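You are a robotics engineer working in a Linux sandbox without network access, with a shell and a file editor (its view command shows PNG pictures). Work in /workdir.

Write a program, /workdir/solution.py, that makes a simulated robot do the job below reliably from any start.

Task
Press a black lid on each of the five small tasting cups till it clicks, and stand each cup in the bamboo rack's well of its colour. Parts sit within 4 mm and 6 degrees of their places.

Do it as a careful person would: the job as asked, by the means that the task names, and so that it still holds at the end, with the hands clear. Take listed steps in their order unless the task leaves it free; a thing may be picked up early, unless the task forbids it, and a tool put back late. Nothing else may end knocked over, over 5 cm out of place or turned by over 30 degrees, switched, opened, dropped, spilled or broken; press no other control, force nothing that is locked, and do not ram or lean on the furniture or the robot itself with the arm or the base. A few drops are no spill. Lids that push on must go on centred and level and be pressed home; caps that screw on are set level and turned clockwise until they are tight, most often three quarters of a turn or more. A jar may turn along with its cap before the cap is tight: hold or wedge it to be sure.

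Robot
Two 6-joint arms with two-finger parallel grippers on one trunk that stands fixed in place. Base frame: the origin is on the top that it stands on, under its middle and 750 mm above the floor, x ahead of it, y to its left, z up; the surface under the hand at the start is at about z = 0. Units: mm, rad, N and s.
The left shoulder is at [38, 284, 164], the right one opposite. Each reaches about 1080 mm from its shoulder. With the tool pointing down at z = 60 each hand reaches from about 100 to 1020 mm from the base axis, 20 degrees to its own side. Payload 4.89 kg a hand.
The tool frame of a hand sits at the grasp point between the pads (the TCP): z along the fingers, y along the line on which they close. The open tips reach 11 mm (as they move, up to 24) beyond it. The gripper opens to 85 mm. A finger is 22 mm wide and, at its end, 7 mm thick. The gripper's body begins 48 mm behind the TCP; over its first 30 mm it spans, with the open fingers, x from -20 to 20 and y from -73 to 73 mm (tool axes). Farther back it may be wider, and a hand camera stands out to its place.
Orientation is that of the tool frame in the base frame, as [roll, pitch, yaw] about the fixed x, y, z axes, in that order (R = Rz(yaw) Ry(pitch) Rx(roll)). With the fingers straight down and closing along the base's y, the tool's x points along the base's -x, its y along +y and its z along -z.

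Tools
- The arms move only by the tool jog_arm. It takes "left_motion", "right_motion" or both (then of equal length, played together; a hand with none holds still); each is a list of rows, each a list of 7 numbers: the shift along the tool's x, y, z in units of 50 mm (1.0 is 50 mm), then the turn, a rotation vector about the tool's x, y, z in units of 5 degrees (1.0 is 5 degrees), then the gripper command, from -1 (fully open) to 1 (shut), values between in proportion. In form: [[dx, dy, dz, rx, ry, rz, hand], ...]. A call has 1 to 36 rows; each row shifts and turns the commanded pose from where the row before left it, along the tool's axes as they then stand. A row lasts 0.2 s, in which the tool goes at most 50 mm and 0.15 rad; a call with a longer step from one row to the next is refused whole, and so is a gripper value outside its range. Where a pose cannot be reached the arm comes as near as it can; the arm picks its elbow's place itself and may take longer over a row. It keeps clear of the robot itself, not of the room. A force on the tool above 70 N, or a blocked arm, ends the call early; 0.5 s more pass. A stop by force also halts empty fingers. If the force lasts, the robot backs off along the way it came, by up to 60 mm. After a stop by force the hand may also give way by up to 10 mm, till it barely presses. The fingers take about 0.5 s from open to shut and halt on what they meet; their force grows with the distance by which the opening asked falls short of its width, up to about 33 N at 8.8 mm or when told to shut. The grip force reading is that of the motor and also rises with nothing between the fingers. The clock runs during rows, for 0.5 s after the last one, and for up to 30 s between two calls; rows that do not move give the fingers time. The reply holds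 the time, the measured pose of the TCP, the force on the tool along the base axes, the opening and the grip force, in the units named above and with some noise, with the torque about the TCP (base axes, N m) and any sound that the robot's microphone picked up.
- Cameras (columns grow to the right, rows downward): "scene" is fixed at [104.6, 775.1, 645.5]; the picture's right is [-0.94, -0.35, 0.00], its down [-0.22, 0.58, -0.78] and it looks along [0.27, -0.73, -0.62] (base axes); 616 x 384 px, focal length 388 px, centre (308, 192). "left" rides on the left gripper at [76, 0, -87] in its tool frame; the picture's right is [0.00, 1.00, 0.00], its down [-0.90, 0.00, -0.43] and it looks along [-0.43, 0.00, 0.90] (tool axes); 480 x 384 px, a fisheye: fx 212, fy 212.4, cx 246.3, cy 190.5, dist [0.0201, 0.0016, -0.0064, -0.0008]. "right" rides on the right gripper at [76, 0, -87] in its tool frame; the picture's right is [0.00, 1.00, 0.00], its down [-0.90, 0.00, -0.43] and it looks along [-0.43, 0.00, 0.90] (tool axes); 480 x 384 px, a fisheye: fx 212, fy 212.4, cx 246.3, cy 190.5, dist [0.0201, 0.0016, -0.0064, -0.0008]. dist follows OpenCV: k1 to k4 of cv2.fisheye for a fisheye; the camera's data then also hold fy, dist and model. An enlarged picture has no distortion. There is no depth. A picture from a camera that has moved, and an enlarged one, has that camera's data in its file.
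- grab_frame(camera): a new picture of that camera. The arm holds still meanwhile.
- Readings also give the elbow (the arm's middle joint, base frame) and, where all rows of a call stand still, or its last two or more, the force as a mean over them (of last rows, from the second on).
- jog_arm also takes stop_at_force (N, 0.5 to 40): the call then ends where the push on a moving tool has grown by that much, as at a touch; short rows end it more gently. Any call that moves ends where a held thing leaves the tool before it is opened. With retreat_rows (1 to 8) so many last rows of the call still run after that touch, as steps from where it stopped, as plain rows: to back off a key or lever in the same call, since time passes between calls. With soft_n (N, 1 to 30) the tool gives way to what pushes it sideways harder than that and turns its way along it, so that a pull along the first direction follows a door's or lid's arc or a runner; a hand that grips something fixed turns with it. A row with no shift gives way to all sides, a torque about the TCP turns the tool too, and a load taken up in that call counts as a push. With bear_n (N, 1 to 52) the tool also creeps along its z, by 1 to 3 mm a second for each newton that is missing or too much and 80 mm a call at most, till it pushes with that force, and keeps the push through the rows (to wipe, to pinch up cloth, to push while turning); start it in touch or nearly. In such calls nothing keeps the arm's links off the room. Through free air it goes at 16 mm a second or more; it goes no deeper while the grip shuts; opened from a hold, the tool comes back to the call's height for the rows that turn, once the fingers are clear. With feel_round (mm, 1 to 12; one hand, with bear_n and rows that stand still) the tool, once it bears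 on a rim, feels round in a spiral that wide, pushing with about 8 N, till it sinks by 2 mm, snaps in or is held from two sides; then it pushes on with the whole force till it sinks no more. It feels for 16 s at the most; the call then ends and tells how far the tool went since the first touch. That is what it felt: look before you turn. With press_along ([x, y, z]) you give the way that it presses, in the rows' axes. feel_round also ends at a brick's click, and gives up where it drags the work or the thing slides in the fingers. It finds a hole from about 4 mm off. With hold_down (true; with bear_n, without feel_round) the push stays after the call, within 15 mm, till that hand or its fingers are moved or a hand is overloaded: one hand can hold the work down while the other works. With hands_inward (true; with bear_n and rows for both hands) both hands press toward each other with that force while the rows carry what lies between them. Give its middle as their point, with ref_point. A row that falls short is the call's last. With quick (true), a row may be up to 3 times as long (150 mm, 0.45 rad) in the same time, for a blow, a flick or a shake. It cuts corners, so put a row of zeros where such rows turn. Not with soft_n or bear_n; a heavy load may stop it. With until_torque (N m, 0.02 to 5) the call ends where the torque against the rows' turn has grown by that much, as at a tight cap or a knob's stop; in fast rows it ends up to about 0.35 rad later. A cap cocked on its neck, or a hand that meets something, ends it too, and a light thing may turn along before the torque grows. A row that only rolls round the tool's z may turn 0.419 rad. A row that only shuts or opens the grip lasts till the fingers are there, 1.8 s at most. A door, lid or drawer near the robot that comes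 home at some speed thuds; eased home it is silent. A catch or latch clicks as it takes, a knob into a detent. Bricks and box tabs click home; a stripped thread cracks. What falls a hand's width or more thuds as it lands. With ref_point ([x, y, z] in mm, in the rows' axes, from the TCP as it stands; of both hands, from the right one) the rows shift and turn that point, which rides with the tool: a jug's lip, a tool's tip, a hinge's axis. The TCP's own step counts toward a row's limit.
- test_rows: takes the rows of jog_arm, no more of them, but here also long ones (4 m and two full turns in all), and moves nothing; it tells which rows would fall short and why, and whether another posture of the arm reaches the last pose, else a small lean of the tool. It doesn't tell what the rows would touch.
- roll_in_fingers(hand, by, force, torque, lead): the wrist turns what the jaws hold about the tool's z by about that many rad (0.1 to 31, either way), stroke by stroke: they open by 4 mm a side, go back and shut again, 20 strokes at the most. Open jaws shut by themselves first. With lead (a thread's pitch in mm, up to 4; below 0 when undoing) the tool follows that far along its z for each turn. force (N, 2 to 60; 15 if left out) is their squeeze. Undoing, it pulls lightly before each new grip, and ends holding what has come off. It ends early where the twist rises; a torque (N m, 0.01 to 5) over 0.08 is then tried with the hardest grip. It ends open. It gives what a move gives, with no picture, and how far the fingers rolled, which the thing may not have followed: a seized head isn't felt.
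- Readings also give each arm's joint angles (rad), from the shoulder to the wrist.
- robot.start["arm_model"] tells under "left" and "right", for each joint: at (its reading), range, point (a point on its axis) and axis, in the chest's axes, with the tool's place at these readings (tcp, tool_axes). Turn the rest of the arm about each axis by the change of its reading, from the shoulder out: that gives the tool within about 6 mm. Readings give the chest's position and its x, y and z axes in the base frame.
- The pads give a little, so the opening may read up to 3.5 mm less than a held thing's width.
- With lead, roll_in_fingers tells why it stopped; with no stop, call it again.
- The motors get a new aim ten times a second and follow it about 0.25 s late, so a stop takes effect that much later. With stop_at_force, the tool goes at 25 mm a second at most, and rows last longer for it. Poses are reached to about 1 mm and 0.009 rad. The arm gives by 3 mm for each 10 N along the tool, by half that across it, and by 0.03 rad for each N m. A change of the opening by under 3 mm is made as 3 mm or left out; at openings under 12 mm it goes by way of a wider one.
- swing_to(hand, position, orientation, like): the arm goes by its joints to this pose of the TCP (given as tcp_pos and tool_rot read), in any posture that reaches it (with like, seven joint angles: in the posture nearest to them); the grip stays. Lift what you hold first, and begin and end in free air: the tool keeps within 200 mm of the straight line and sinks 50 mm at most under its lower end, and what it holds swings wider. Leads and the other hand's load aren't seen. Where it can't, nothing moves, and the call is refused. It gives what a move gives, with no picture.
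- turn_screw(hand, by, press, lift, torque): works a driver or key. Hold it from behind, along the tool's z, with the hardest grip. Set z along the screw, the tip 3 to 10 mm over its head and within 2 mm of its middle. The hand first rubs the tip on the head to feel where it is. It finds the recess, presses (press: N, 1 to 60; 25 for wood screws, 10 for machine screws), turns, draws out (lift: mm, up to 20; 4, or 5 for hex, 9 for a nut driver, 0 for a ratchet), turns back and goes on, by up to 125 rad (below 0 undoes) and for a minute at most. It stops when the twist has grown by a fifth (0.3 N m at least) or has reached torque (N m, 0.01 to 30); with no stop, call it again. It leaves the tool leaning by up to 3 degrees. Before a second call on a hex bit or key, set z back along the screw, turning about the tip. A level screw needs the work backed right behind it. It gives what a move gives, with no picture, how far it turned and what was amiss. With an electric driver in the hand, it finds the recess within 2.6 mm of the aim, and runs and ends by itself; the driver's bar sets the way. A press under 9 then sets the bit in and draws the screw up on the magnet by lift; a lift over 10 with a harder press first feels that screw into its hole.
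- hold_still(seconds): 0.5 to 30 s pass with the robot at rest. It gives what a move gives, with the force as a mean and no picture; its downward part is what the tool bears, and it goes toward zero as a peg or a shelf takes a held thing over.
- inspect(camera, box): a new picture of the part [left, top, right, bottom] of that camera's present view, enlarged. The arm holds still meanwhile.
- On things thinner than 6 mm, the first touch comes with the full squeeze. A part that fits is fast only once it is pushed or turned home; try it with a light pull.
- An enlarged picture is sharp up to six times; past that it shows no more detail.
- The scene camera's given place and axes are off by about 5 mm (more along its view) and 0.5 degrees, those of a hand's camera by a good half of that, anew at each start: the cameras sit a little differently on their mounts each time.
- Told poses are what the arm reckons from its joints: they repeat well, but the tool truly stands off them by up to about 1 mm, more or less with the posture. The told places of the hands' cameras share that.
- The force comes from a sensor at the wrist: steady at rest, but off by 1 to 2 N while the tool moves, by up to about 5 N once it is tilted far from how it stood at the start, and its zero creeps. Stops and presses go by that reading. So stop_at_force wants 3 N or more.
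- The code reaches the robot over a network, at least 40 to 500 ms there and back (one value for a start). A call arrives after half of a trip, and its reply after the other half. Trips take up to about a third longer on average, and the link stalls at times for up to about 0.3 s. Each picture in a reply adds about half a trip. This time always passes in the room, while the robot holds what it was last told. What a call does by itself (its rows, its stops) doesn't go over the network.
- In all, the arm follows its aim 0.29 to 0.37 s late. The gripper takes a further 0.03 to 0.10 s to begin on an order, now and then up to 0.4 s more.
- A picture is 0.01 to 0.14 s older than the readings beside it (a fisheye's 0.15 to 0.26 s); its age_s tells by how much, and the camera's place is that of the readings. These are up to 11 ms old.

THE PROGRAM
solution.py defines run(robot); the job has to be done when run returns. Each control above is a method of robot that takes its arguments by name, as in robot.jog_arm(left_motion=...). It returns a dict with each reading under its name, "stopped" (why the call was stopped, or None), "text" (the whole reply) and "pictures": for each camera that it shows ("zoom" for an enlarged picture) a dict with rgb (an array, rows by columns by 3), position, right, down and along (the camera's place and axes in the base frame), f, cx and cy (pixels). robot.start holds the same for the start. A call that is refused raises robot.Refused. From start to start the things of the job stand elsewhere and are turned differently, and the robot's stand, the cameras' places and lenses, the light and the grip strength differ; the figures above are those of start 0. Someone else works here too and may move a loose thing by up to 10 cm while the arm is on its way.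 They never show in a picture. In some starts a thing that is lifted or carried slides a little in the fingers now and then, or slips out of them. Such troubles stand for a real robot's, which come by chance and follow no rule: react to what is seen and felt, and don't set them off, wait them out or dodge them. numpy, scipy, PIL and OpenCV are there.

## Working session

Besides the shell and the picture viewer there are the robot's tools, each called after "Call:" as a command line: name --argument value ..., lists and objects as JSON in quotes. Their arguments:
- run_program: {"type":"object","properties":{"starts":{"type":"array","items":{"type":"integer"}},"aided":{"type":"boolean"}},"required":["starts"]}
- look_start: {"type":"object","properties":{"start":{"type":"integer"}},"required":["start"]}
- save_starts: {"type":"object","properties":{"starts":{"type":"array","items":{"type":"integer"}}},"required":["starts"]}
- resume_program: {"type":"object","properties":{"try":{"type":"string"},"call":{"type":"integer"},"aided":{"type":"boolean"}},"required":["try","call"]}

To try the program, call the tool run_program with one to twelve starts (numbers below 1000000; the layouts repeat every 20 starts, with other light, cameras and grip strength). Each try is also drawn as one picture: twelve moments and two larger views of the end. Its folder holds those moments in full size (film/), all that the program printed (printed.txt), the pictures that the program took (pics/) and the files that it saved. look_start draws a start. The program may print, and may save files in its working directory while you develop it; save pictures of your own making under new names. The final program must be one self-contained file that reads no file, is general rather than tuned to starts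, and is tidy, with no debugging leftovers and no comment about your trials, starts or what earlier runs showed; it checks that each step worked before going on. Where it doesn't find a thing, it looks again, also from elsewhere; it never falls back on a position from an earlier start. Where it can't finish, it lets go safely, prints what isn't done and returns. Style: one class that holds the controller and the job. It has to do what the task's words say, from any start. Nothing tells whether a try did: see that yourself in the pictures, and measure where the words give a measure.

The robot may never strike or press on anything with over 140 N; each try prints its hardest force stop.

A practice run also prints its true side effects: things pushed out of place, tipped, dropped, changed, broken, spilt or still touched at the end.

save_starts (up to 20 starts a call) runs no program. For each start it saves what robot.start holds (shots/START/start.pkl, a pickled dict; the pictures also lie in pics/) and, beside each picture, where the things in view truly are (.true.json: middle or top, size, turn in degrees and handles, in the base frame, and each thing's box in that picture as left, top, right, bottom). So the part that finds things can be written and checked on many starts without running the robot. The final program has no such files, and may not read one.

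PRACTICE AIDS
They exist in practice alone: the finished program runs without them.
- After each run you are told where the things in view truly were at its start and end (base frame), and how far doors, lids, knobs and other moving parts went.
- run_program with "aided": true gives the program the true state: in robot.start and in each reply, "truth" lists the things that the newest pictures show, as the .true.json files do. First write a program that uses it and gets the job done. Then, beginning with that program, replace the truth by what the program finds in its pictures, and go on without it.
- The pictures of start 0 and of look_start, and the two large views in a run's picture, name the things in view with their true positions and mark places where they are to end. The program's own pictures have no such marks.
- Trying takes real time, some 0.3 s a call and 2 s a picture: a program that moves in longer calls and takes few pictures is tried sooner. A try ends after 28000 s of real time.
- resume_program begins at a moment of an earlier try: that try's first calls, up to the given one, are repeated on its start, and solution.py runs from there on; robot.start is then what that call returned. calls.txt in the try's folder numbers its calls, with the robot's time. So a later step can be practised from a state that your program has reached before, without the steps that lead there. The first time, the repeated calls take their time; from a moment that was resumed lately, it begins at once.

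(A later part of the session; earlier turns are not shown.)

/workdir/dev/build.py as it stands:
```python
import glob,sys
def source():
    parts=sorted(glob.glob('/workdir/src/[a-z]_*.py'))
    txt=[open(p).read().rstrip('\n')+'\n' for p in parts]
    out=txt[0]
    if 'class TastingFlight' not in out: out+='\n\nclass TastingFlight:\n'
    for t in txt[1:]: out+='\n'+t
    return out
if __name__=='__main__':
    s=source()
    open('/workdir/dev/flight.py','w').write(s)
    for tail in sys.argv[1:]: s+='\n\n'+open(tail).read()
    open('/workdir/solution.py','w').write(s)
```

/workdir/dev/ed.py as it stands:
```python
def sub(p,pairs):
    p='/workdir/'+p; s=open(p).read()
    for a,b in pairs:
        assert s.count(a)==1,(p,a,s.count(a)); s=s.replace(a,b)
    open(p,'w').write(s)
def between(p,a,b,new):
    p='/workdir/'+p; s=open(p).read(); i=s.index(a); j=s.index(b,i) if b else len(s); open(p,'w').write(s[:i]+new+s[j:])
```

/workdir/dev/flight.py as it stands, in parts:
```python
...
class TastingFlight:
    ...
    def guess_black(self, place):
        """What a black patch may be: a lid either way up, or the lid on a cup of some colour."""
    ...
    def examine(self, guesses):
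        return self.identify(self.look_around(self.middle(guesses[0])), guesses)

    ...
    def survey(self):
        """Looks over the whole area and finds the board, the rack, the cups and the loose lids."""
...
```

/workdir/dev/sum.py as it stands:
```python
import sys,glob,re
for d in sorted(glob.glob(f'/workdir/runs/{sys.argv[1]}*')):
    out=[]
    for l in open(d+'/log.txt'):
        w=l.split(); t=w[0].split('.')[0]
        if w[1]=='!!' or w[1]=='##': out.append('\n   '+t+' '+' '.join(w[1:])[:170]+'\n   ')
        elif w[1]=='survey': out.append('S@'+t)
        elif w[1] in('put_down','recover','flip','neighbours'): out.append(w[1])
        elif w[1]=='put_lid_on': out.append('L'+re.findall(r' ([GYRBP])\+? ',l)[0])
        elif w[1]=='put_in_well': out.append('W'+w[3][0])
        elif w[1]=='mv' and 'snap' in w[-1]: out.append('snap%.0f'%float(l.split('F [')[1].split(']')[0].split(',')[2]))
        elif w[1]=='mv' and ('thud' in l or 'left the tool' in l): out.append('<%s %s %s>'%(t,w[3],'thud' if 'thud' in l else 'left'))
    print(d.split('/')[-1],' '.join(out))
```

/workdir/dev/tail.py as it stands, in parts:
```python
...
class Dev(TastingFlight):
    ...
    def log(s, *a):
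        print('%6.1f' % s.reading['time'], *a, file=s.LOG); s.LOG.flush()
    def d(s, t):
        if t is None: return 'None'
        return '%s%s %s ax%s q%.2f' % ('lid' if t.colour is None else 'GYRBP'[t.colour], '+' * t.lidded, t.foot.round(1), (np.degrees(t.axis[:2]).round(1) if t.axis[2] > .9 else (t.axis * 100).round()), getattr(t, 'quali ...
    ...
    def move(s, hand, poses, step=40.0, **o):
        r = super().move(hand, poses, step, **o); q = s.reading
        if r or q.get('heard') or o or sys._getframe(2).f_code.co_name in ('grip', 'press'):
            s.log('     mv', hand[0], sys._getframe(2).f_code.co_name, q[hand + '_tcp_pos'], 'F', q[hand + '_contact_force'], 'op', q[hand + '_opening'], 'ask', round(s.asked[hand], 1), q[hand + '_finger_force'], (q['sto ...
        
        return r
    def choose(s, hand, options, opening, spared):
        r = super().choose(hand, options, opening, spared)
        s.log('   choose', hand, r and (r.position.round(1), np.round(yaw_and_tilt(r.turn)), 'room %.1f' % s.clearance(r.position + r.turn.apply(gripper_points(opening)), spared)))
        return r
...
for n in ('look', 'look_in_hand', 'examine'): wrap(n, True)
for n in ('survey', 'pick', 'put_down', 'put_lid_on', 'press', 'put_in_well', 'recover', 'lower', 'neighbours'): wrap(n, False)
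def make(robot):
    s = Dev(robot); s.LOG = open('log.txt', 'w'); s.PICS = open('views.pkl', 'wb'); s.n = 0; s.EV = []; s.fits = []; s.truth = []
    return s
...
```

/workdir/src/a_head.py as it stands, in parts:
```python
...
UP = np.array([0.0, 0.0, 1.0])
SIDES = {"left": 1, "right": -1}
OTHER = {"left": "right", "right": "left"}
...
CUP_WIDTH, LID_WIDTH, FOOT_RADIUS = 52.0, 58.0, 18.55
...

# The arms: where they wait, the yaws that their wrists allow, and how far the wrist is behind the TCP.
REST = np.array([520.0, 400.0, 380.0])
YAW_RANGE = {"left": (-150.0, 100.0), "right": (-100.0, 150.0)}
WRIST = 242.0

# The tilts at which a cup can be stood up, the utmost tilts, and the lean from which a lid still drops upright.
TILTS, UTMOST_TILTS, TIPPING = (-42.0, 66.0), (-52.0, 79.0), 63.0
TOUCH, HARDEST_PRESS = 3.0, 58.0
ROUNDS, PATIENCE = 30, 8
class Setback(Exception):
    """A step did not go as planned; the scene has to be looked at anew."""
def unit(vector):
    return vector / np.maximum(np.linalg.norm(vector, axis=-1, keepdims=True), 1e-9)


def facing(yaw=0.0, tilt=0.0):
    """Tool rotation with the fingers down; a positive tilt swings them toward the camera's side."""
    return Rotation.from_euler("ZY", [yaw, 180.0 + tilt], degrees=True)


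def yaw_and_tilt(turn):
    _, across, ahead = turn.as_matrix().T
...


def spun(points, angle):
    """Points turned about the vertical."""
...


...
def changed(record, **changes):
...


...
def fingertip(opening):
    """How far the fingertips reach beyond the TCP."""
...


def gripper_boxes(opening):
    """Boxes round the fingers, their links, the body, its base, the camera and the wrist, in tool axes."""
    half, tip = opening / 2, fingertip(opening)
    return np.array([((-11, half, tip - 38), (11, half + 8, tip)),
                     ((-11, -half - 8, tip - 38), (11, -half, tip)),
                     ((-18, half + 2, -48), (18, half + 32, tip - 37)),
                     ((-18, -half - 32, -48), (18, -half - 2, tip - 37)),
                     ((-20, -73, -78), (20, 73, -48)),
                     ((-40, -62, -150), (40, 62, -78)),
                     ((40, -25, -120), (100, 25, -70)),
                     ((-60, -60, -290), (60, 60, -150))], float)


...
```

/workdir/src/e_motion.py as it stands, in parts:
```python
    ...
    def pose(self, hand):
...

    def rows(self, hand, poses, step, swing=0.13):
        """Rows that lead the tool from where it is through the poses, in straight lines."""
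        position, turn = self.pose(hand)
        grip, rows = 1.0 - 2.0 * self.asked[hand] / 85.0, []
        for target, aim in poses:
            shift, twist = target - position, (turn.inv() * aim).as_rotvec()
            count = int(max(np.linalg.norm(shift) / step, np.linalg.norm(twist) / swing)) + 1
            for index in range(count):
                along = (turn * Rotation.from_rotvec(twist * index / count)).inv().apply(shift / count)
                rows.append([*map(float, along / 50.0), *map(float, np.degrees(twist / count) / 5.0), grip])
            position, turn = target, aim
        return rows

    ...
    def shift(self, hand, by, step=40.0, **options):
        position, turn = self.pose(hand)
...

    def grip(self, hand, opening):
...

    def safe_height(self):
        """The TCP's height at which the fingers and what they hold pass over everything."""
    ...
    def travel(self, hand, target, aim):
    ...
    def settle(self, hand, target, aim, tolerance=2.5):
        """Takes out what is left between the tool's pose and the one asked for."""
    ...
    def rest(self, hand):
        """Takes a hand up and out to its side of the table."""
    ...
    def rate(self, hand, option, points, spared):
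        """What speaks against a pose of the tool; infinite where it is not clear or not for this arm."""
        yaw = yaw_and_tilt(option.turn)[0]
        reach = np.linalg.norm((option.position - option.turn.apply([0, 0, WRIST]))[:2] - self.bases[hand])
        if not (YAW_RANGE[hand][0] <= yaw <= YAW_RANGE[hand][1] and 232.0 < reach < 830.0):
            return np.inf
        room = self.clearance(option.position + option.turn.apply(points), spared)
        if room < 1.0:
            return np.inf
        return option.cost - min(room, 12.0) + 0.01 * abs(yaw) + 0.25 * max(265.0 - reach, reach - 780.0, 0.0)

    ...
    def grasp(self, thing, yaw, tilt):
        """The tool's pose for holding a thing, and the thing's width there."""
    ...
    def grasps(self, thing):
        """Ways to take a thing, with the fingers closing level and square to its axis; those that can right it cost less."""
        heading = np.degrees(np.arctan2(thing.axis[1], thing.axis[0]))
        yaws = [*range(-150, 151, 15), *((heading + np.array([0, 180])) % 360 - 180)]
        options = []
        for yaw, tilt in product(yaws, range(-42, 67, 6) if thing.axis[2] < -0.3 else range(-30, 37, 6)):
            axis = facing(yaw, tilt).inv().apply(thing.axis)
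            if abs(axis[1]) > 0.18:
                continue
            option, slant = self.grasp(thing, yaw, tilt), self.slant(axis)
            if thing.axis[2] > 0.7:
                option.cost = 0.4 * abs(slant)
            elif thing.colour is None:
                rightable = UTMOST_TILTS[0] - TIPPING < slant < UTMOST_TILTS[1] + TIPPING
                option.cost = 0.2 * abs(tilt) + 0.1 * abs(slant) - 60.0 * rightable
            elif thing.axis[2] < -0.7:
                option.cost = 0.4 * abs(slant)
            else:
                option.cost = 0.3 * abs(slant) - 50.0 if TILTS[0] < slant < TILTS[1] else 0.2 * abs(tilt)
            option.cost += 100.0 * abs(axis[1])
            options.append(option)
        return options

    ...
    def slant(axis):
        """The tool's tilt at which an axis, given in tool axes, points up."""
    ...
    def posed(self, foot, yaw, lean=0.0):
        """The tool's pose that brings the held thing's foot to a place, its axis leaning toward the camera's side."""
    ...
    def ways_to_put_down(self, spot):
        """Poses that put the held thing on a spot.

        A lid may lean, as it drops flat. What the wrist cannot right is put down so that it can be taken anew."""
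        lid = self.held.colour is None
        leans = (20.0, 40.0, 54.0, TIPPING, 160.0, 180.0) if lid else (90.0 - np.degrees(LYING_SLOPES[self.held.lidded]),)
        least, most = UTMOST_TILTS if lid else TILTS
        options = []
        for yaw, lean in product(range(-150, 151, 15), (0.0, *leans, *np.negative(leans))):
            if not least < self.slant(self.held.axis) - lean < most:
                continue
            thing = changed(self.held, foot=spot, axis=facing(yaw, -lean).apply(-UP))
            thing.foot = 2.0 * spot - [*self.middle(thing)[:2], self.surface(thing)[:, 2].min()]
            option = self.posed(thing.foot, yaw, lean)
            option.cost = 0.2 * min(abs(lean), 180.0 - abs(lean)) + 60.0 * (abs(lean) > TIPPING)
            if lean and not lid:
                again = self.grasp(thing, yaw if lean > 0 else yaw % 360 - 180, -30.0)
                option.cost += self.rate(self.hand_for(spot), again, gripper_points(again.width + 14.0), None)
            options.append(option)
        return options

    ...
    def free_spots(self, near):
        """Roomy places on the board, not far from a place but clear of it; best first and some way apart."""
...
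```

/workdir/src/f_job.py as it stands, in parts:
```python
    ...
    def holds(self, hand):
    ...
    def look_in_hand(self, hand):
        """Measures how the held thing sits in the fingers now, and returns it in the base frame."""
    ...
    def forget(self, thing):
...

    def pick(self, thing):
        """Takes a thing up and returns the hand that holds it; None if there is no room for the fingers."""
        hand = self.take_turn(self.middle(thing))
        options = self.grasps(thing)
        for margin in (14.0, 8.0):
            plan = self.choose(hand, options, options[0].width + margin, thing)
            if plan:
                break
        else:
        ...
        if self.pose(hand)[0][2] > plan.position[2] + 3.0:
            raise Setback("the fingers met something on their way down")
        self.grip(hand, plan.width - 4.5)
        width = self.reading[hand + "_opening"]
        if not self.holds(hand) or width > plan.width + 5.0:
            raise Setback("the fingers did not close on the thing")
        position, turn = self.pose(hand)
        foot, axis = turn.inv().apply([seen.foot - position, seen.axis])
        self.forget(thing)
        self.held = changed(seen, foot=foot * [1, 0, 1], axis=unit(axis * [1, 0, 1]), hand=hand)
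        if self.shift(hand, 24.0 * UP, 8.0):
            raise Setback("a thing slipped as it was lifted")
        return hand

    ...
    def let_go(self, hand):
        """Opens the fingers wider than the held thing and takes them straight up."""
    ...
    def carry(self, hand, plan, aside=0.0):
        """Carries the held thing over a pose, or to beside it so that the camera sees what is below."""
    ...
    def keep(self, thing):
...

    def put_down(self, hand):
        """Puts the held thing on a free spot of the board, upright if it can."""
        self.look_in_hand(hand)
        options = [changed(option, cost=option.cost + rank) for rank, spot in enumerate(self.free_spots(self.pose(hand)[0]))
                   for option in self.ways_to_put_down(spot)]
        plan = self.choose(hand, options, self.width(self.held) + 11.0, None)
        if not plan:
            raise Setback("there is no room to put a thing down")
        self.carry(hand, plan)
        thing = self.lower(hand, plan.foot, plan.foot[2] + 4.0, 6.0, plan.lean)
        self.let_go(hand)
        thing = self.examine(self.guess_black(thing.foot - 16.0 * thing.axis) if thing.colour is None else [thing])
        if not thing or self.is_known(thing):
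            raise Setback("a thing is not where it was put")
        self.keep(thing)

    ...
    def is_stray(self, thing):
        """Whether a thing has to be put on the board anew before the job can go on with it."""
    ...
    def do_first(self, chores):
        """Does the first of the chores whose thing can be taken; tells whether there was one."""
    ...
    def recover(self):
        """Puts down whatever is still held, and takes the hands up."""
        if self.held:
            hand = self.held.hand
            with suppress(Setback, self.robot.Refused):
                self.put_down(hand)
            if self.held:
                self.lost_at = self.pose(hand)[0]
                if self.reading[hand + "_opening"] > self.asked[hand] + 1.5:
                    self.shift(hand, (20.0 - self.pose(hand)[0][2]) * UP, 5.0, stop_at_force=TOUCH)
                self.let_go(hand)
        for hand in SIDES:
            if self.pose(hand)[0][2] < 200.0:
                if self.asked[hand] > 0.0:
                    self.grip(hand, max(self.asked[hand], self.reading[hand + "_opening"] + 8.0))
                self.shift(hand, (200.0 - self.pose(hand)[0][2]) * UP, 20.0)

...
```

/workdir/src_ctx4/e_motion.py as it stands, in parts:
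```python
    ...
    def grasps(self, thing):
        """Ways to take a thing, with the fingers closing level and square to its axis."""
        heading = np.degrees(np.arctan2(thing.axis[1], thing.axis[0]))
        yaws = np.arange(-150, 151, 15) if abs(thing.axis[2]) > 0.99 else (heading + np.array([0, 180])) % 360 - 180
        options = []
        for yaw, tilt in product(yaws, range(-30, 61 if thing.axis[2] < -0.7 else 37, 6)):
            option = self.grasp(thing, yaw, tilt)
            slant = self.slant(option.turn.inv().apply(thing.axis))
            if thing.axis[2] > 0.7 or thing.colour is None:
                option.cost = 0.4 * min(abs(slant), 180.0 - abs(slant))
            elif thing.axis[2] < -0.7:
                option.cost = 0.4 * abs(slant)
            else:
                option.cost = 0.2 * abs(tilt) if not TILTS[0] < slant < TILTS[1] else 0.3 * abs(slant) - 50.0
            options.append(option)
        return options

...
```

```bash
cd /workdir/dev; python3 - <<'E'
from ed import *
sub('src/a_head.py',[('''WRIST = 242.0

# The tilts at which a cup can be stood up, the utmost tilts, and the lean from which a lid still drops upright.
TILTS, UTMOST_TILTS, TIPPING = (-42.0, 66.0), (-52.0, 79.0), 63.0
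''','''WRIST, WRIST_OFFSET, WRIST_LINK = 242.0, 127.0, 100.0
MEETING = np.array([380.0, 160.0, 255.0])

# The tilts at which a thing can be put down, and the lean from which a lid still drops upright.
TILTS, TIPPING = (-42.0, 66.0), 60.0
'''),
('''# The arms: where they wait, the yaws that their wrists allow, and how far the wrist is behind the TCP.''','''# The arms: where they wait, the yaws that they allow, their wrists' measures, and where one hands over to the other.'''),
('''the body, its base, the camera and the wrist, in tool axes''','''the body, its base, the camera, its mount and the wrist, in tool axes'''),
('''                     ((-60, -60, -290)''','''                     ((-54, -25, -125), (-40, 25, -75)),
                     ((-60, -60, -290)''')])
between('src/e_motion.py','        yaw = yaw_and_tilt(option.turn)[0]\n        reach','        room = self.clearance','''        yaw, fingers = yaw_and_tilt(option.turn)[0], option.turn.apply(UP)
        wrist = option.position - WRIST * fingers - [*self.bases[hand], 0.0]
        reach = np.linalg.norm(wrist[:2])
        if not (YAW_RANGE[hand][0] <= yaw <= YAW_RANGE[hand][1] and 232.0 < reach < 830.0):
            return np.inf
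        arm_yaw = np.degrees(np.arctan2(wrist[1], wrist[0]) + SIDES[hand] * np.arcsin(WRIST_OFFSET / reach))
        forearm_height = wrist[2] - WRIST_LINK * unit(spun(fingers, -arm_yaw)[::2])[0]
        if forearm_height < 135.0:
            return np.inf
''')
sub('src/e_motion.py',[('''                rightable = UTMOST_TILTS[0] - TIPPING < slant < UTMOST_TILTS[1] + TIPPING
                option.cost = 0.2 * abs(tilt) + 0.1 * abs(slant) - 60.0 * rightable
''','''                option.cost = 0.4 * (abs(slant) if abs(slant) < 100.0 else 180.0 - abs(slant))
'''),
("range(-42, 67, 6) if thing.axis[2] < -0.3 else range(-30, 37, 6)","range(-30, 61 if thing.axis[2] < -0.7 else 37, 6)"),
("(20.0, 40.0, 54.0, TIPPING, 160.0, 180.0)","(20.0, 40.0, TIPPING, 120.0, 150.0, 180.0)"),
("        least, most = UTMOST_TILTS if lid else TILTS\n",""),
("if not least < self.slant(self.held.axis) - lean < most:","if not TILTS[0] < self.slant(self.held.axis) - lean < TILTS[1]:"),
])
sub('src/f_job.py',[('''        position, turn = self.pose(hand)
        foot, axis = turn.inv().apply([seen.foot - position, seen.axis])
        self.forget(thing)
        self.held = changed(seen, foot=foot * [1, 0, 1], axis=unit(axis * [1, 0, 1]), hand=hand)
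''','''        self.forget(thing)
        self.take_hold(hand, seen)
'''),
('''    def pick(self, thing):''','''    def take_hold(self, hand, thing):
        """Notes how a thing sits in the fingers that have just closed on it and centred it."""
        position, turn = self.pose(hand)
        foot, axis = turn.inv().apply([thing.foot - position, thing.axis])
        self.held = changed(thing, foot=foot * [1, 0, 1], axis=unit(axis * [1, 0, 1]), hand=hand)

    def pick(self, thing):'''),
('''    def put_down(self, hand):
        """Puts the held thing on a free spot of the board, upright if it can."""
        self.look_in_hand(hand)
''','''    def turn_over(self, giver):
        """Passes a lid that is held upside down to the other hand, which takes it from its top; returns that hand."""
        taker, side = OTHER[giver], SIDES[giver]
        offer = self.posed(MEETING * [1, side, 1], 90.0 * side, 90.0)
        self.travel(giver, offer.position, offer.turn)
        lid = self.look_in_hand(giver)
        turn, back = facing() * Rotation.from_euler("x", -90.0 * side, degrees=True), np.array([0.0, -side, 0.0])
        hold = lid.foot + (fingertip(LID_WIDTH) - 2.0) * back
        self.asked[taker] = LID_WIDTH + 16.0
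        try:
            if self.move(taker, [(hold + 100.0 * back, turn), (hold + 25.0 * back, turn)], 25.0):
                raise Setback("the hands cannot meet")
            self.settle(taker, hold + 25.0 * back, turn, 0.7)
            self.shift(taker, -25.0 * back, 5.0, stop_at_force=TOUCH + 1.0)
            if np.linalg.norm(self.pose(taker)[0] - hold) < 3.0:
                self.grip(taker, LID_WIDTH - 4.5)
            if not self.holds(taker):
                self.grip(taker, LID_WIDTH + 16.0)
                raise Setback("the other hand did not get the lid")
            self.grip(giver, LID_WIDTH + 16.0)
            self.take_hold(taker, lid)
        finally:
            self.move(taker, [(hold + 90.0 * back, turn), (hold + 200.0 * back, facing())], 25.0)
        self.rest(giver)
        return taker

    def put_down(self, hand):
        """Puts the held thing on a free spot of the board, upright if it can."""
        self.look_in_hand(hand)
        if self.held.colour is None and abs(self.slant(self.held.axis)) > 160.0:
            hand = self.turn_over(hand)
            self.look_in_hand(hand)
'''),
('''            hand = self.held.hand
            with suppress(Setback, self.robot.Refused):
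                self.put_down(hand)
            if self.held:
                self.lost_at = self.pose(hand)[0]
                if self.reading[hand + "_opening"] > self.asked[hand] + 1.5:
                    self.shift(hand, (20.0 - self.pose(hand)[0][2]) * UP, 5.0, stop_at_force=TOUCH)
                self.let_go(hand)
''','''            with suppress(Setback, self.robot.Refused):
                self.rest(OTHER[self.held.hand])
                self.put_down(self.held.hand)
        if self.held:
            hand = self.held.hand
            self.lost_at = self.pose(hand)[0]
            if self.reading[hand + "_opening"] > self.asked[hand] + 1.5:
                self.move(hand, [(np.array([*self.lost_at[:2], max(self.lost_at[2], self.safe_height())]), facing())])
                self.shift(hand, (20.0 - self.pose(hand)[0][2]) * UP, 5.0, stop_at_force=TOUCH)
            self.let_go(hand)
''')])
sub('dev/tail.py',[("'lower', 'neighbours')","'lower', 'neighbours', 'turn_over')")])
sub('dev/sum.py',[("'neighbours'","'neighbours','turn_over'")])
E
cat tail.py inj.py > tail_inj.py
cat > flip.py <<'E'

# ---- lid flip practice: turn lids over by handing over, then right them
def run(robot):
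    s = make(robot); s.survey()
    for lid in [max(s.lids, key=lambda l: l.foot[1]), min(s.lids, key=lambda l: l.foot[1])]:
        try:
            hand = s.pick(lid)
            plan = s.choose(hand, [s.posed(sp + 33 * UP, y, -58.0) for sp in s.free_spots(s.pose(hand)[0]) for y in range(-150, 151, 15)], 70., None)
            s.carry(hand, plan); s.move(hand, [(plan.position + 45 * UP, facing(yaw_and_tilt(plan.turn)[0], 100))]); s.let_go(hand)
            t = s.examine(s.guess_black(plan.foot * [1, 1, 0])); s.log('## turned', s.d(t))
            if t: s.keep(t)
            else: s.survey()
            for _ in range(3):
                st = [x for x in s.lids if s.is_stray(x)]
                if not st: break
                if not s.do_first([(st[0], s.put_down)]): s.log('## no grasp'); break
            s.log('## after', [s.d(x) for x in s.lids if s.is_stray(x)])
        except Setback as e:
            s.recover(); s.survey()
E
python3 - <<'E'
s=open('flip.py').read()
a=s.index("            hand = s.pick(lid)"); b=s.index("            if t: s.keep")
s=s[:a]+'''            s.grasps = lambda t: [s.grasp(t, y, k) for y in range(-150, 151, 15) for k in (-24, -30)]
            hand = s.pick(lid); del s.grasps
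            plan = s.choose(hand, [s.posed(sp + 45 * UP, y, -88.0) for sp in s.free_spots(s.pose(hand)[0]) for y in range(-150, 151, 15)], 70., None)
            s.carry(hand, plan); s.move(hand, [(plan.position, plan.turn)]); t = s.look_in_hand(hand); s.let_go(hand)
            t = s.examine(s.guess_black(t.foot + 25 * t.axis)); s.log('## turned', s.d(t))
'''+s[b:]
open('flip.py','w').write(s)
E
cd ..; python3 dev/build.py dev/tail.py dev/flip.py
```

```text
(no output)
```

Call:
run_program --starts '[1]' --aided true

```text
start 1: the program ran to its end; ended at 494 s after 220 calls; force stops 0; side effects: none; picture: runs/022_start1/film.png
truly, at the start (base frame, mm): green tasting cup middle [337.0, -60.0, 44.0], turned 131.0 degrees; yellow tasting cup middle [272.0, -148.0, 44.0], turned 27.0 degrees; red tasting cup middle [231.0, 103.0, 44.0], turned 30.0 degrees; blue tasting cup middle [226.0, -65.0, 44.0], turned 121.0 degrees; purple tasting cup middle [298.0, 144.0, 44.0], turned 162.0 degrees; small sip lid middle [408.0, 244.0, 20.0], turned -90.0 degrees; small sip lid middle [508.0, 314.0, 20.0], turned -65.0 degrees; small sip lid middle [321.0, -323.0, 20.0], turned -123.0 degrees; small sip lid middle [439.0, -287.0, 20.0], turned 124.0 degrees; small sip lid middle [309.0, 300.0, 20.0], turned -21.0 degrees; tasting flight leaflet middle [671.0, -85.0, 133.0], turned -87.0 degrees; sip flap middle [791.0, 188.0, 162.0], turned to 0.0 degrees (shut 0.0, open 184.0); cup lid middle [789.0, 215.0, 153.0], turned 4.0 degrees; sip flap middle [798.0, 318.0, 162.0], turned to 0.0 degrees (shut 0.0, open 184.0); cup lid middle [794.0, 345.0, 153.0], turned 7.0 degrees; bamboo tasting rack middle [458.0, -26.0, 25.0], turned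 -90.0 degrees
truly, at the end (base frame, mm): green tasting cup middle [337.0, -60.0, 44.0], turned 131.0 degrees; yellow tasting cup middle [272.0, -148.0, 44.0], turned 27.0 degrees; red tasting cup middle [231.0, 103.0, 44.0], turned 30.0 degrees; blue tasting cup middle [226.0, -65.0, 44.0], turned 121.0 degrees; purple tasting cup middle [298.0, 144.0, 44.0], turned 162.0 degrees; small sip lid middle [410.0, 248.0, 20.0], turned -89.0 degrees; small sip lid middle [349.0, 48.0, 20.0], turned -49.0 degrees; small sip lid middle [347.0, -222.0, 20.0], turned -126.0 degrees; small sip lid middle [439.0, -287.0, 20.0], turned 124.0 degrees; small sip lid middle [309.0, 300.0, 20.0], turned -21.0 degrees; cream work board middle [388.0, -26.0, 6.0], turned -90.0 degrees; bamboo tasting rack middle [458.0, -26.0, 25.0], turned -90.0 degrees; tasting flight leaflet middle [671.0, -85.0, 133.0], turned -87.0 degrees; cup lid middle [794.0, 345.0, 153.0], turned 7.0 degrees; sip flap middle [798.0, 318.0, 162.0], turned to 0.0 degrees (shut 0.0, open 184.0); cup lid middle [789.0, 215.0, 153.0], turned 4.0 degrees
truly, parts that move: sip flap turns from 0 (shut) to 184 (open) degrees: 0 at the start, 0 to 0 on the way, 0 at the end; sip flap turns from 0 (shut) to 184 (open) degrees: 0 at the start, 0 to 0 on the way, 0 at the end; sip flap turns from 0 (shut) to 184 (open) degrees: 0 at the start, 0 to 0 on the way, 0 at the end; sip flap turns from 0 (shut) to 184 (open) degrees: 0 at the start, 0 to 0 on the way, 0 at the end; sip flap turns from 0 (shut) to 184 (open) degrees: 0 at the start, 0 to 0 on the way, 0 at the end; sip flap turns from 0 (shut) to 184 (open) degrees: 0 at the start, 0 to 0 on the way, 0 at the end
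```

```bash
cd /workdir; awk '/ pick /{p=1} p' runs/022_start1/log.txt | grep -v "look \|mount" | cut -c1-175
```

```text
 230.9 pick lid [509.6 314.2  12. ] ax[0. 0.] q0.80 
 239.3    choose left (array([507.1, 313.6,  36.2]), array([ 15., -24.]), 'room 32.4')
 252.8      mv l f [507.6, 313.4, 36.3] F [-1.1, 0.6, 0.6] op 72.5 ask 72.0 0.0  
 254.8      mv l grip [507.6, 313.4, 36.3] F [-1.2, 0.7, -0.2] op 57.4 ask 53.5 19.3  
 257.1    choose left (array([389.6, 187.6,  60.6]), array([60., 64.]), 'room 17.4')
 262.6    look_in_hand p48 lid [379.8 168.1 137.8] ax[51. 86.  4.] q0.69 err[ 0.6  0.5 -1.9] t88 [69] lid [ 6.  -0.8 22. ] ax[-40.  -1. -92.] q0.69
 265.5    look_in_hand p49 lid [378.  167.   56.3] ax[50. 87.  4.] q0.69 err[ 0.8  0.5 -2.4] t89 [69] lid [ 6.2 -0.8 22.4] ax[-39.  -0. -92.] q0.69
 268.1      mv l grip [388.7, 187.2, 60.5] F [0.9, -0.6, 3.1] op 69.1 ask 69.0 0.0  
 278.4    examine p51 lid [389.3 203.4  30. ] ax[  8.  17. -98.] q0.92 err[ 1.   0.6 -1.4] t169 [80 92 96 88 78 92 96 88] 
 278.4 ## turned lid [389.3 203.4  30. ] ax[  8.  17. -98.] q0.92
 278.4 pick lid [389.3 203.4  30. ] ax[  8.  17. -98.] q0.92 
 278.4    choose left (array([389.8, 204.2,  39.8]), array([ 63., -12.]), 'room 7.5')
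 294.8      mv l f [390.4, 205.2, 38.9] F [-0.4, 0.0, 0.4] op 72.5 ask 72.0 0.0  
 296.8      mv l grip [390.4, 205.2, 38.9] F [-0.2, 0.3, 0.3] op 58.0 ask 53.5 20.0  
 299.1 put_down left lid [3.3 0.  8.6] ax[ 2.7 -0. ] q0.83
 299.1    look_in_hand p54 lid [390.3 204.1  54.2] ax[ 11.  15. -98.] q0.87 err[ 2.1  1.2 -0.2] t169 [87] lid [ 2.8 -0.8  8.5] ax[ 1.5 -1.6] q0.87
 299.1 turn_over left lid [ 2.8 -0.8  8.5] ax[ 1.5 -1.6] q0.87
 304.5    look_in_hand p55 lid [379.7 160.4 254.3] ax[   3. -100.   -0.] q0.86 err[-0.1 -1.1 -1.7] t91 [86] lid [ 2.1 -0.3  7.5] ax[ 1.7 -1.6] q0.86
 316.1      mv r turn_over [379.7, 142.8, 254.2] F [4.0, 3.7, 5.0] op 74.1 ask 74.0 0.0  
 318.1      mv r grip [380.0, 142.4, 255.0] F [6.2, 4.0, 8.9] op 58.0 ask 53.5 19.7  
 320.4      mv l grip [378.8, 167.6, 251.3] F [0.0, -0.9, 0.6] op 74.7 ask 74.0 0.0  
 333.4    look_in_hand p56 lid [377.8 -57.6 234.8] ax[0.7 0.7] q0.75 err[-1.1 -0.5 -0.7] t2 [75] lid [ 1.1 -0.1 19.4] ax[  -1.    2. -100.] q0.75
 333.4    choose right (array([348.4,  46.2,  31.4]), array([-45.,  -1.]), 'room 22.1')
 338.6    look_in_hand p57 lid [347.8  46.3 118. ] ax[0.5 1. ] q0.75 err[-1.2 -0.5 -0.5] t1 [75] lid [ 0.9 -0.7 19.6] ax[  -1.    2. -100.] q0.75
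 338.6 lower right [347.7  46.8  12. ] 16.0 6.0 0.0 lid [ 0.9 -0.7 19.6] ax[  -1.    2. -100.] q0.75
 341.8    look_in_hand p58 lid [348.1  46.6  21.4] ax[0.7 0.8] q0.76 err[-0.8 -0.3 -1.1] t2 [76] lid [ 0.4 -0.6 19.2] ax[  -0.    2. -100.] q0.76
 350.2      mv r lower [348.8, 47.8, 31.9] F [-0.3, -0.2, 1.2] op 58.0 ask 53.5 19.3 stopped in row 8 (right hand): the force on the tool changed 
 350.2    look_in_hand p59 lid [347.7  47.7  12.4] ax[0.9 0.9] q0.77 err[-1.1 -0.2 -0.1] t2 [77] lid [ 0.7 -0.8 19.5] ax[  -0.    2. -100.] q0.77
 352.8      mv r grip [348.9, 47.8, 31.9] F [-0.6, -0.4, 1.0] op 69.1 ask 69.0 0.0  
 368.5    examine p61 lid [350.1  48.1  12. ] ax[0. 0.] q0.83 err[ 1.1  0.1 -0.5] t0 [48 62 64 61 73 83 80 86] 
 368.5 ## after []
 368.5 pick lid [ 319.9 -322.9   12. ] ax[0. 0.] q0.82 
 374.2    choose right (array([ 318.6, -320.7,   36.2]), array([-60., -24.]), 'room 17.7')
 385.0      mv r f [319.2, -321.0, 35.9] F [-1.4, -0.6, -0.3] op 71.9 ask 72.0 0.0  
 386.9      mv r grip [319.2, -321.0, 35.9] F [-1.1, -0.9, -0.8] op 57.7 ask 53.5 18.7  
 389.3    choose right (array([ 292.1, -243.3,   60.3]), array([-0., 65.]), 'room 16.4')
 395.1    look_in_hand p64 lid [ 267.6 -242.9  138. ] ax[100.  -1.   4.] q0.72 err[-1.9 -0.  -0.7] t88 [72] lid [ 7.  -0.3 24.3] ax[-39.  -1. -92.] q0.72
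 397.9    look_in_hand p65 lid [ 267.3 -244.7   56.3] ax[100.  -1.   5.] q0.78 err[-1.2 -0.7 -0.4] t88 [78] lid [ 6.7 -0.3 24.2] ax[-39.  -1. -92.] q0.78
 400.5      mv r grip [292.2, -244.3, 60.6] F [-3.1, 0.1, 3.9] op 69.8 ask 69.0 0.1  
 409.8    examine p67 lid [ 308.8 -261.5   28. ] ax[  -0.   -0. -100.] q0.93 err[-0.2 -0.5  0.5] t180 [89 93 90 97 89 93 90 97] 
 409.8 ## turned lid [ 308.8 -261.5   28. ] ax[  -0.   -0. -100.] q0.93
 409.8 pick lid [ 308.8 -261.5   28. ] ax[  -0.   -0. -100.] q0.93 
 409.8    choose right (array([ 308.8, -261.5,   37.4]), array([-0., -0.]), 'room 18.2')
 424.5      mv r f [308.7, -260.8, 35.4] F [-0.4, -0.5, 0.8] op 72.8 ask 72.0 0.1  
 426.5      mv r grip [308.7, -260.8, 35.4] F [-0.7, -0.6, 0.7] op 57.4 ask 53.5 19.6  
 428.8 put_down right lid [-0.1 -0.   9. ] ax[0.6 0. ] q0.92
 428.8    look_in_hand p70 lid [ 308.8 -261.    50.1] ax[  -1.    1. -100.] q0.90 err[-0.3  0.1 -1.4] t179 [90] lid [-0.2 -0.2  8.8] ax[0.9 0.7] q0.90
 428.8 turn_over right lid [-0.2 -0.2  8.8] ax[0.9 0.7] q0.90
 435.6    look_in_hand p71 lid [ 380.8 -160.8  254.6] ax[  2. 100.   0.] q0.90 err[-1.   0.7 -0.4] t90 [90] lid [-0.9 -1.   8.7] ax[1.2 0.8] q0.90
 447.2      mv l turn_over [380.6, -142.7, 254.7] F [0.4, 0.3, 1.6] op 74.7 ask 74.0 0.0  
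 449.2      mv l grip [380.6, -142.6, 254.8] F [-0.2, 0.3, 1.3] op 57.7 ask 53.5 19.3  
 451.1      mv r grip [381.7, -169.6, 255.5] F [3.6, 3.4, 4.4] op 74.4 ask 74.0 0.1  
 464.1    look_in_hand p72 lid [384.7  56.6 234.9] ax[ 0.7 -0.4] q0.78 err[ 1.8 -0.4 -0.6] t1 [78] lid [-2.8  0.1 20.4] ax[  -1.   -0. -100.] q0.78
 464.1    choose left (array([ 344.9, -223.3,   32.4]), array([-0., -1.]), 'room 25.6')
 469.1    look_in_hand p73 lid [ 347.7 -223.   119.2] ax[-0.2 -0.5] q0.75 err[ 1.7 -1.1 -0.3] t1 [75] lid [-3.   0.1 20.3] ax[  -1.   -1. -100.] q0.75
 469.1 lower left [ 347.9 -223.2   12. ] 16.0 6.0 0.0 lid [-3.   0.1 20.3] ax[  -1.   -1. -100.] q0.75
 472.4    look_in_hand p74 lid [ 348.1 -223.2   21.3] ax[-0.3 -0.2] q0.75 err[ 2.  -0.3 -0.2] t0 [75] lid [-2.8  0.3 20. ] ax[  -1.   -0. -100.] q0.75
 475.8      mv l lower [345.3, -223.1, 32.3] F [-0.2, -0.3, 1.1] op 57.4 ask 53.5 18.9 stopped in row 8 (left hand): the force on the tool changed  
 475.8    look_in_hand p75 lid [ 348.5 -223.    12.1] ax[-0.3 -0.2] q0.79 err[ 1.5 -1.1 -0.4] t0 [79] lid [-3.   0.1 20.3] ax[  -1.   -1. -100.] q0.79
 478.4      mv l grip [345.3, -223.1, 32.3] F [0.0, -0.3, 0.5] op 69.8 ask 69.0 0.0  
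 492.8    examine p77 lid [ 345.9 -222.6   12. ] ax[0. 0.] q0.82 err[-1.1 -0.6 -0.5] t0 [49 57 68 46 83 82 85 78] 
 492.8 ## after []
```

```bash
cd /workdir; python3 dev/build.py dev/tail_inj.py
```

```text
(no output)
```

Call:
run_program --starts '[15,16,2,11]' --aided true

```text
start 15: the program ran to its end; ended at 1523 s after 1062 calls; force stops 0; side effects: none; picture: runs/023_start15/film.png
truly, at the start (base frame, mm): green tasting cup middle [256.0, -238.0, 44.0], turned 146.0 degrees; yellow tasting cup middle [231.0, 7.0, 44.0], turned 60.0 degrees; red tasting cup middle [312.0, 344.0, 44.0], turned -61.0 degrees; blue tasting cup middle [311.0, 160.0, 44.0], turned -11.0 degrees; purple tasting cup middle [264.0, -146.0, 44.0], turned -37.0 degrees; small sip lid middle [422.0, 289.0, 20.0], turned 112.0 degrees; small sip lid middle [516.0, 304.0, 20.0], turned -123.0 degrees; small sip lid middle [328.0, -331.0, 20.0], turned -120.0 degrees; small sip lid middle [491.0, -296.0, 20.0], turned -134.0 degrees; small sip lid middle [302.0, 238.0, 20.0], turned 83.0 degrees; sip flap middle [816.0, -363.0, 162.0], turned to 0.0 degrees (shut 0.0, open 184.0); cup lid middle [820.0, -336.0, 153.0], turned -8.0 degrees; sip flap middle [834.0, -209.0, 162.0], turned to 0.0 degrees (shut 0.0, open 184.0); cup lid middle [836.0, -181.0, 153.0], turned -4.0 degrees; paper cup middle [820.0, -336.0, 75.0], turned -8.0 degrees; tasting flight leaflet middle [663.0, -26.0, 133.0], turned -89.0 degrees
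truly, at the end (base frame, mm): green tasting cup middle [467.0, 126.0, 50.0], turned 86.0 degrees; yellow tasting cup middle [468.0, 50.0, 50.0], turned -15.0 degrees; red tasting cup middle [467.0, -26.0, 50.0], turned 122.0 degrees; blue tasting cup middle [467.0, -102.0, 50.0], turned -40.0 degrees; purple tasting cup middle [467.0, -178.0, 50.0], turned -36.0 degrees; small sip lid middle [468.0, 50.0, 84.0], turned 37.0 degrees; small sip lid middle [467.0, -26.0, 84.0], turned 27.0 degrees; small sip lid middle [467.0, 126.0, 84.0], turned -74.0 degrees; small sip lid middle [467.0, -178.0, 84.0], turned -149.0 degrees; small sip lid middle [467.0, -102.0, 84.0], turned 83.0 degrees; sip flap middle [816.0, -363.0, 162.0], turned to 0.0 degrees (shut 0.0, open 184.0); cup lid middle [820.0, -336.0, 153.0], turned -8.0 degrees; cup lid middle [826.0, 390.0, 153.0], turned 15.0 degrees; sip flap middle [833.0, 363.0, 162.0], turned to 0.0 degrees (shut 0.0, open 184.0); water jug middle [565.0, -660.0, 95.0], turned -90.0 degrees; paper cup middle [290.0, -570.0, 75.0], turned -105.0 degrees
truly, parts that move: sip flap turns from 0 (shut) to 184 (open) degrees: 0 at the start, 0 to 0 on the way, 0 at the end; sip flap turns from 0 (shut) to 184 (open) degrees: 0 at the start, 0 to 0 on the way, 0 at the end; sip flap turns from 0 (shut) to 184 (open) degrees: 0 at the start, 0 to 0 on the way, 0 at the end; sip flap turns from 0 (shut) to 184 (open) degrees: 0 at the start, 0 to 0 on the way, 0 at the end; sip flap turns from 0 (shut) to 184 (open) degrees: 0 at the start, 0 to 0 on the way, 0 at the end; sip flap turns from 0 (shut) to 184 (open) degrees: 0 at the start, 0 to 0 on the way, 0 at the end; sip flap turns from 0 (shut) to 184 (open) degrees: 0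 at the start, 0 to 0 on the way, 0 at the end
Looking again: a thing slipped as it was lifted
Looking again: the arm was stopped on its way
Looking again: the arm was stopped over the place
Looking again: the arm was stopped over the place
Looking again: a thing slipped as it was lifted
All five cups are lidded and in their wells.

start 16: the program ran to its end; ended at 1657 s after 1058 calls; force stops 0; side effects: none; picture: runs/023_start16/film.png
truly, at the start (base frame, mm): green tasting cup middle [332.0, -5.0, 44.0], turned 7.0 degrees; yellow tasting cup middle [264.0, -238.0, 44.0], turned 118.0 degrees; red tasting cup middle [302.0, 107.0, 44.0], turned 58.0 degrees; blue tasting cup middle [349.0, -154.0, 44.0], turned -117.0 degrees; purple tasting cup middle [231.0, 143.0, 44.0], turned -24.0 degrees; small sip lid middle [391.0, 324.0, 20.0], turned -65.0 degrees; small sip lid middle [522.0, 248.0, 20.0], turned 17.0 degrees; small sip lid middle [342.0, -362.0, 20.0], turned -64.0 degrees; small sip lid middle [455.0, -294.0, 20.0], turned 145.0 degrees; small sip lid middle [263.0, 269.0, 20.0], turned 48.0 degrees; tasting flight leaflet middle [667.0, -61.0, 133.0], turned -91.0 degrees; bamboo tasting rack middle [458.0, -26.0, 25.0], turned -90.0 degrees; cup lid middle [841.0, -278.0, 153.0], turned 2.0 degrees; sip flap middle [842.0, -306.0, 162.0], turned to 0.0 degrees (shut 0.0, open 184.0); cream work board middle [388.0, -26.0, 6.0], turned -90.0 degrees; sip flap middle [849.0, -122.0, 162.0], turned to 0.0 degrees (shut 0.0, open 184.0)
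truly, at the end (base frame, mm): green tasting cup middle [467.0, 127.0, 50.0], turned 112.0 degrees; yellow tasting cup middle [468.0, 50.0, 50.0], turned 58.0 degrees; red tasting cup middle [467.0, -26.0, 50.0], turned -16.0 degrees; blue tasting cup middle [467.0, -103.0, 50.0], turned -132.0 degrees; purple tasting cup middle [467.0, -178.0, 50.0], turned 0.0 degrees; small sip lid middle [467.0, -178.0, 84.0], turned -34.0 degrees; small sip lid middle [467.0, 127.0, 84.0], turned 92.0 degrees; small sip lid middle [468.0, 50.0, 84.0], turned -109.0 degrees; small sip lid middle [467.0, -103.0, 84.0], turned -170.0 degrees; small sip lid middle [467.0, -26.0, 84.0], turned -56.0 degrees; sip flap middle [818.0, 382.0, 162.0], turned to 0.0 degrees (shut 0.0, open 184.0); cup lid middle [829.0, 407.0, 153.0], turned -25.0 degrees; cup lid middle [804.0, 265.0, 153.0], turned -11.0 degrees; sip flap middle [798.0, 238.0, 162.0], turned to 0.0 degrees (shut 0.0, open 184.0); water jug middle [565.0, -660.0, 95.0], turned -90.0 degrees; sip flap middle [842.0, -306.0, 162.0], turned to 0.0 degrees (shut 0.0, open 184.0)
truly, parts that move: sip flap turns from 0 (shut) to 184 (open) degrees: 0 at the start, 0 to 0 on the way, 0 at the end; sip flap turns from 0 (shut) to 184 (open) degrees: 0 at the start, 0 to 0 on the way, 0 at the end; sip flap turns from 0 (shut) to 184 (open) degrees: 0 at the start, 0 to 0 on the way, 0 at the end; sip flap turns from 0 (shut) to 184 (open) degrees: 0 at the start, 0 to 0 on the way, 0 at the end; sip flap turns from 0 (shut) to 184 (open) degrees: 0 at the start, 0 to 0 on the way, 0 at the end; sip flap turns from 0 (shut) to 184 (open) degrees: 0 at the start, 0 to 0 on the way, 0 at the end; sip flap turns from 0 (shut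) to 184 (open) degrees: 0 at the start, 0 to 0 on the way, 0 at the end
Looking again: a thing slipped as it was lifted
Looking again: the arm was stopped on its way
Looking again: a thing has left the fingers
Looking again: a thing slipped as it was lifted
Looking again: the arm was stopped over the place
Looking again: a thing has left the fingers
Looking again: the arm was stopped over the place
All five cups are lidded and in their wells.

start 2: the program ran to its end; ended at 1832 s after 1239 calls; force stops 0; side effects: none; picture: runs/023_start2/film.png
truly, at the start (base frame, mm): green tasting cup middle [324.0, 12.0, 44.0], turned -138.0 degrees; yellow tasting cup middle [244.0, 189.0, 44.0], turned -41.0 degrees; red tasting cup middle [244.0, 270.0, 44.0], turned 82.0 degrees; blue tasting cup middle [178.0, 3.0, 22.0], turned 118.0 degrees; purple tasting cup middle [229.0, 87.0, 44.0], turned 14.0 degrees; small sip lid middle [408.0, 294.0, 20.0], turned -90.0 degrees; small sip lid middle [529.0, 340.0, 20.0], turned -95.0 degrees; small sip lid middle [376.0, -324.0, 20.0], turned -121.0 degrees; small sip lid middle [499.0, -278.0, 20.0], turned -46.0 degrees; small sip lid middle [256.0, 364.0, 20.0], turned -16.0 degrees; cup lid middle [806.0, -291.0, 153.0], turned -12.0 degrees; tasting flight leaflet middle [664.0, 4.0, 133.0], turned -89.0 degrees; sip flap middle [801.0, -318.0, 162.0], turned to 0.0 degrees (shut 0.0, open 184.0); cup lid middle [849.0, -76.0, 153.0], turned -5.0 degrees; paper cup middle [806.0, -291.0, 75.0], turned -12.0 degrees; sip flap middle [828.0, 30.0, 162.0], turned to 0.0 degrees (shut 0.0, open 184.0)
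truly, at the end (base frame, mm): green tasting cup middle [468.0, 175.0, 50.0], turned -98.0 degrees; yellow tasting cup middle [467.0, 99.0, 50.0], turned -131.0 degrees; red tasting cup middle [467.0, 24.0, 50.0], turned 45.0 degrees; blue tasting cup middle [467.0, -52.0, 50.0], turned 105.0 degrees; purple tasting cup middle [467.0, -129.0, 50.0], turned 56.0 degrees; small sip lid middle [467.0, -129.0, 84.0], turned -120.0 degrees; small sip lid middle [467.0, 99.0, 84.0], turned -171.0 degrees; small sip lid middle [467.0, 24.0, 84.0], turned -136.0 degrees; small sip lid middle [468.0, 175.0, 84.0], turned 68.0 degrees; small sip lid middle [467.0, -52.0, 84.0], turned -139.0 degrees; water jug middle [565.0, -610.0, 95.0], turned -90.0 degrees; sip flap middle [801.0, -318.0, 162.0], turned to 0.0 degrees (shut 0.0, open 184.0); cup lid middle [805.0, 298.0, 153.0], turned -12.0 degrees; sip flap middle [799.0, 270.0, 162.0], turned to 0.0 degrees (shut 0.0, open 184.0); cup lid middle [806.0, -291.0, 153.0], turned -12.0 degrees; sip flap middle [846.0, 408.0, 162.0], turned to 0.0 degrees (shut 0.0, open 184.0)
truly, parts that move: sip flap turns from 0 (shut) to 184 (open) degrees: 0 at the start, 0 to 0 on the way, 0 at the end; sip flap turns from 0 (shut) to 184 (open) degrees: 0 at the start, 0 to 0 on the way, 0 at the end; sip flap turns from 0 (shut) to 184 (open) degrees: 0 at the start, 0 to 0 on the way, 0 at the end; sip flap turns from 0 (shut) to 184 (open) degrees: 0 at the start, 0 to 0 on the way, 0 at the end; sip flap turns from 0 (shut) to 184 (open) degrees: 0 at the start, 0 to 0 on the way, 0 at the end; sip flap turns from 0 (shut) to 184 (open) degrees: 0 at the start, 0 to 0 on the way, 0 at the end; sip flap turns from 0 (shut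) to 184 (open) degrees: 0 at the start, 0 to 0 on the way, 0 at the end
Looking again: the arm was stopped over the place
Looking again: a thing slipped as it was lifted
Looking again: the arm was stopped on its way
Looking again: a thing slipped as it was lifted
Looking again: a thing slipped as it was lifted
Looking again: a thing is not where it was
Looking again: the arm was stopped over the place
Looking again: the arm was stopped on its way
All five cups are lidded and in their wells.

start 11: the program ran to its end; ended at 1685 s after 1070 calls; force stops 0; side effects: none; picture: runs/023_start11/film.png
truly, at the start (base frame, mm): green tasting cup middle [319.0, 54.0, 44.0], turned 135.0 degrees; yellow tasting cup middle [273.0, -202.0, 44.0], turned 114.0 degrees; red tasting cup middle [259.0, -94.0, 44.0], turned 171.0 degrees; blue tasting cup middle [180.0, 26.0, 22.0], turned 83.0 degrees; purple tasting cup middle [244.0, 140.0, 44.0], turned 160.0 degrees; small sip lid middle [408.0, 244.0, 20.0], turned -90.0 degrees; small sip lid middle [529.0, 267.0, 20.0], turned -171.0 degrees; small sip lid middle [356.0, -299.0, 20.0], turned -110.0 degrees; small sip lid middle [488.0, -296.0, 20.0], turned 60.0 degrees; small sip lid middle [246.0, 221.0, 20.0], turned -168.0 degrees; cup lid middle [810.0, 213.0, 153.0], turned 30.0 degrees; sip flap middle [824.0, 189.0, 162.0], turned to 0.0 degrees (shut 0.0, open 184.0); sip flap middle [819.0, 393.0, 162.0], turned to 0.0 degrees (shut 0.0, open 184.0); paper cup middle [810.0, 213.0, 75.0], turned 30.0 degrees; cup lid middle [829.0, 419.0, 153.0], turned -19.0 degrees; sip flap middle [849.0, -160.0, 162.0], turned to 0.0 degrees (shut 0.0, open 184.0)
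truly, at the end (base frame, mm): green tasting cup middle [466.0, 126.0, 50.0], turned 59.0 degrees; yellow tasting cup middle [467.0, 51.0, 50.0], turned 145.0 degrees; red tasting cup middle [467.0, -26.0, 50.0], turned 133.0 degrees; blue tasting cup middle [467.0, -103.0, 50.0], turned 74.0 degrees; purple tasting cup middle [466.0, -177.0, 50.0], turned 130.0 degrees; small sip lid middle [466.0, 126.0, 84.0], turned -166.0 degrees; small sip lid middle [467.0, -26.0, 84.0], turned -7.0 degrees; small sip lid middle [467.0, 51.0, 84.0], turned -18.0 degrees; small sip lid middle [467.0, -103.0, 84.0], turned 30.0 degrees; small sip lid middle [466.0, -177.0, 84.0], turned 88.0 degrees; sip flap middle [819.0, 393.0, 162.0], turned to 0.0 degrees (shut 0.0, open 184.0); cup lid middle [829.0, 419.0, 153.0], turned -19.0 degrees; water jug middle [565.0, -660.0, 95.0], turned -90.0 degrees; sip flap middle [853.0, -386.0, 162.0], turned to 0.0 degrees (shut 0.0, open 184.0); cup lid middle [852.0, -358.0, 153.0], turned 2.0 degrees; cup lid middle [810.0, 213.0, 153.0], turned 30.0 degrees
truly, parts that move: sip flap turns from 0 (shut) to 184 (open) degrees: 0 at the start, 0 to 0 on the way, 0 at the end; sip flap turns from 0 (shut) to 184 (open) degrees: 0 at the start, 0 to 0 on the way, 0 at the end; sip flap turns from 0 (shut) to 184 (open) degrees: 0 at the start, 0 to 0 on the way, 0 at the end; sip flap turns from 0 (shut) to 184 (open) degrees: 0 at the start, 0 to 0 on the way, 0 at the end; sip flap turns from 0 (shut) to 184 (open) degrees: 0 at the start, 0 to 0 on the way, 0 at the end; sip flap turns from 0 (shut) to 184 (open) degrees: 0 at the start, 0 to 0 on the way, 0 at the end
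Looking again: a thing slipped as it was lifted
Looking again: a thing slipped as it was lifted
Looking again: a thing slipped as it was lifted
Looking again: a thing slipped as it was lifted
Looking again: a thing slipped as it was lifted
Looking again: a thing is not where it was
Looking again: the arm was stopped on its way
All five cups are lidded and in their wells.
```

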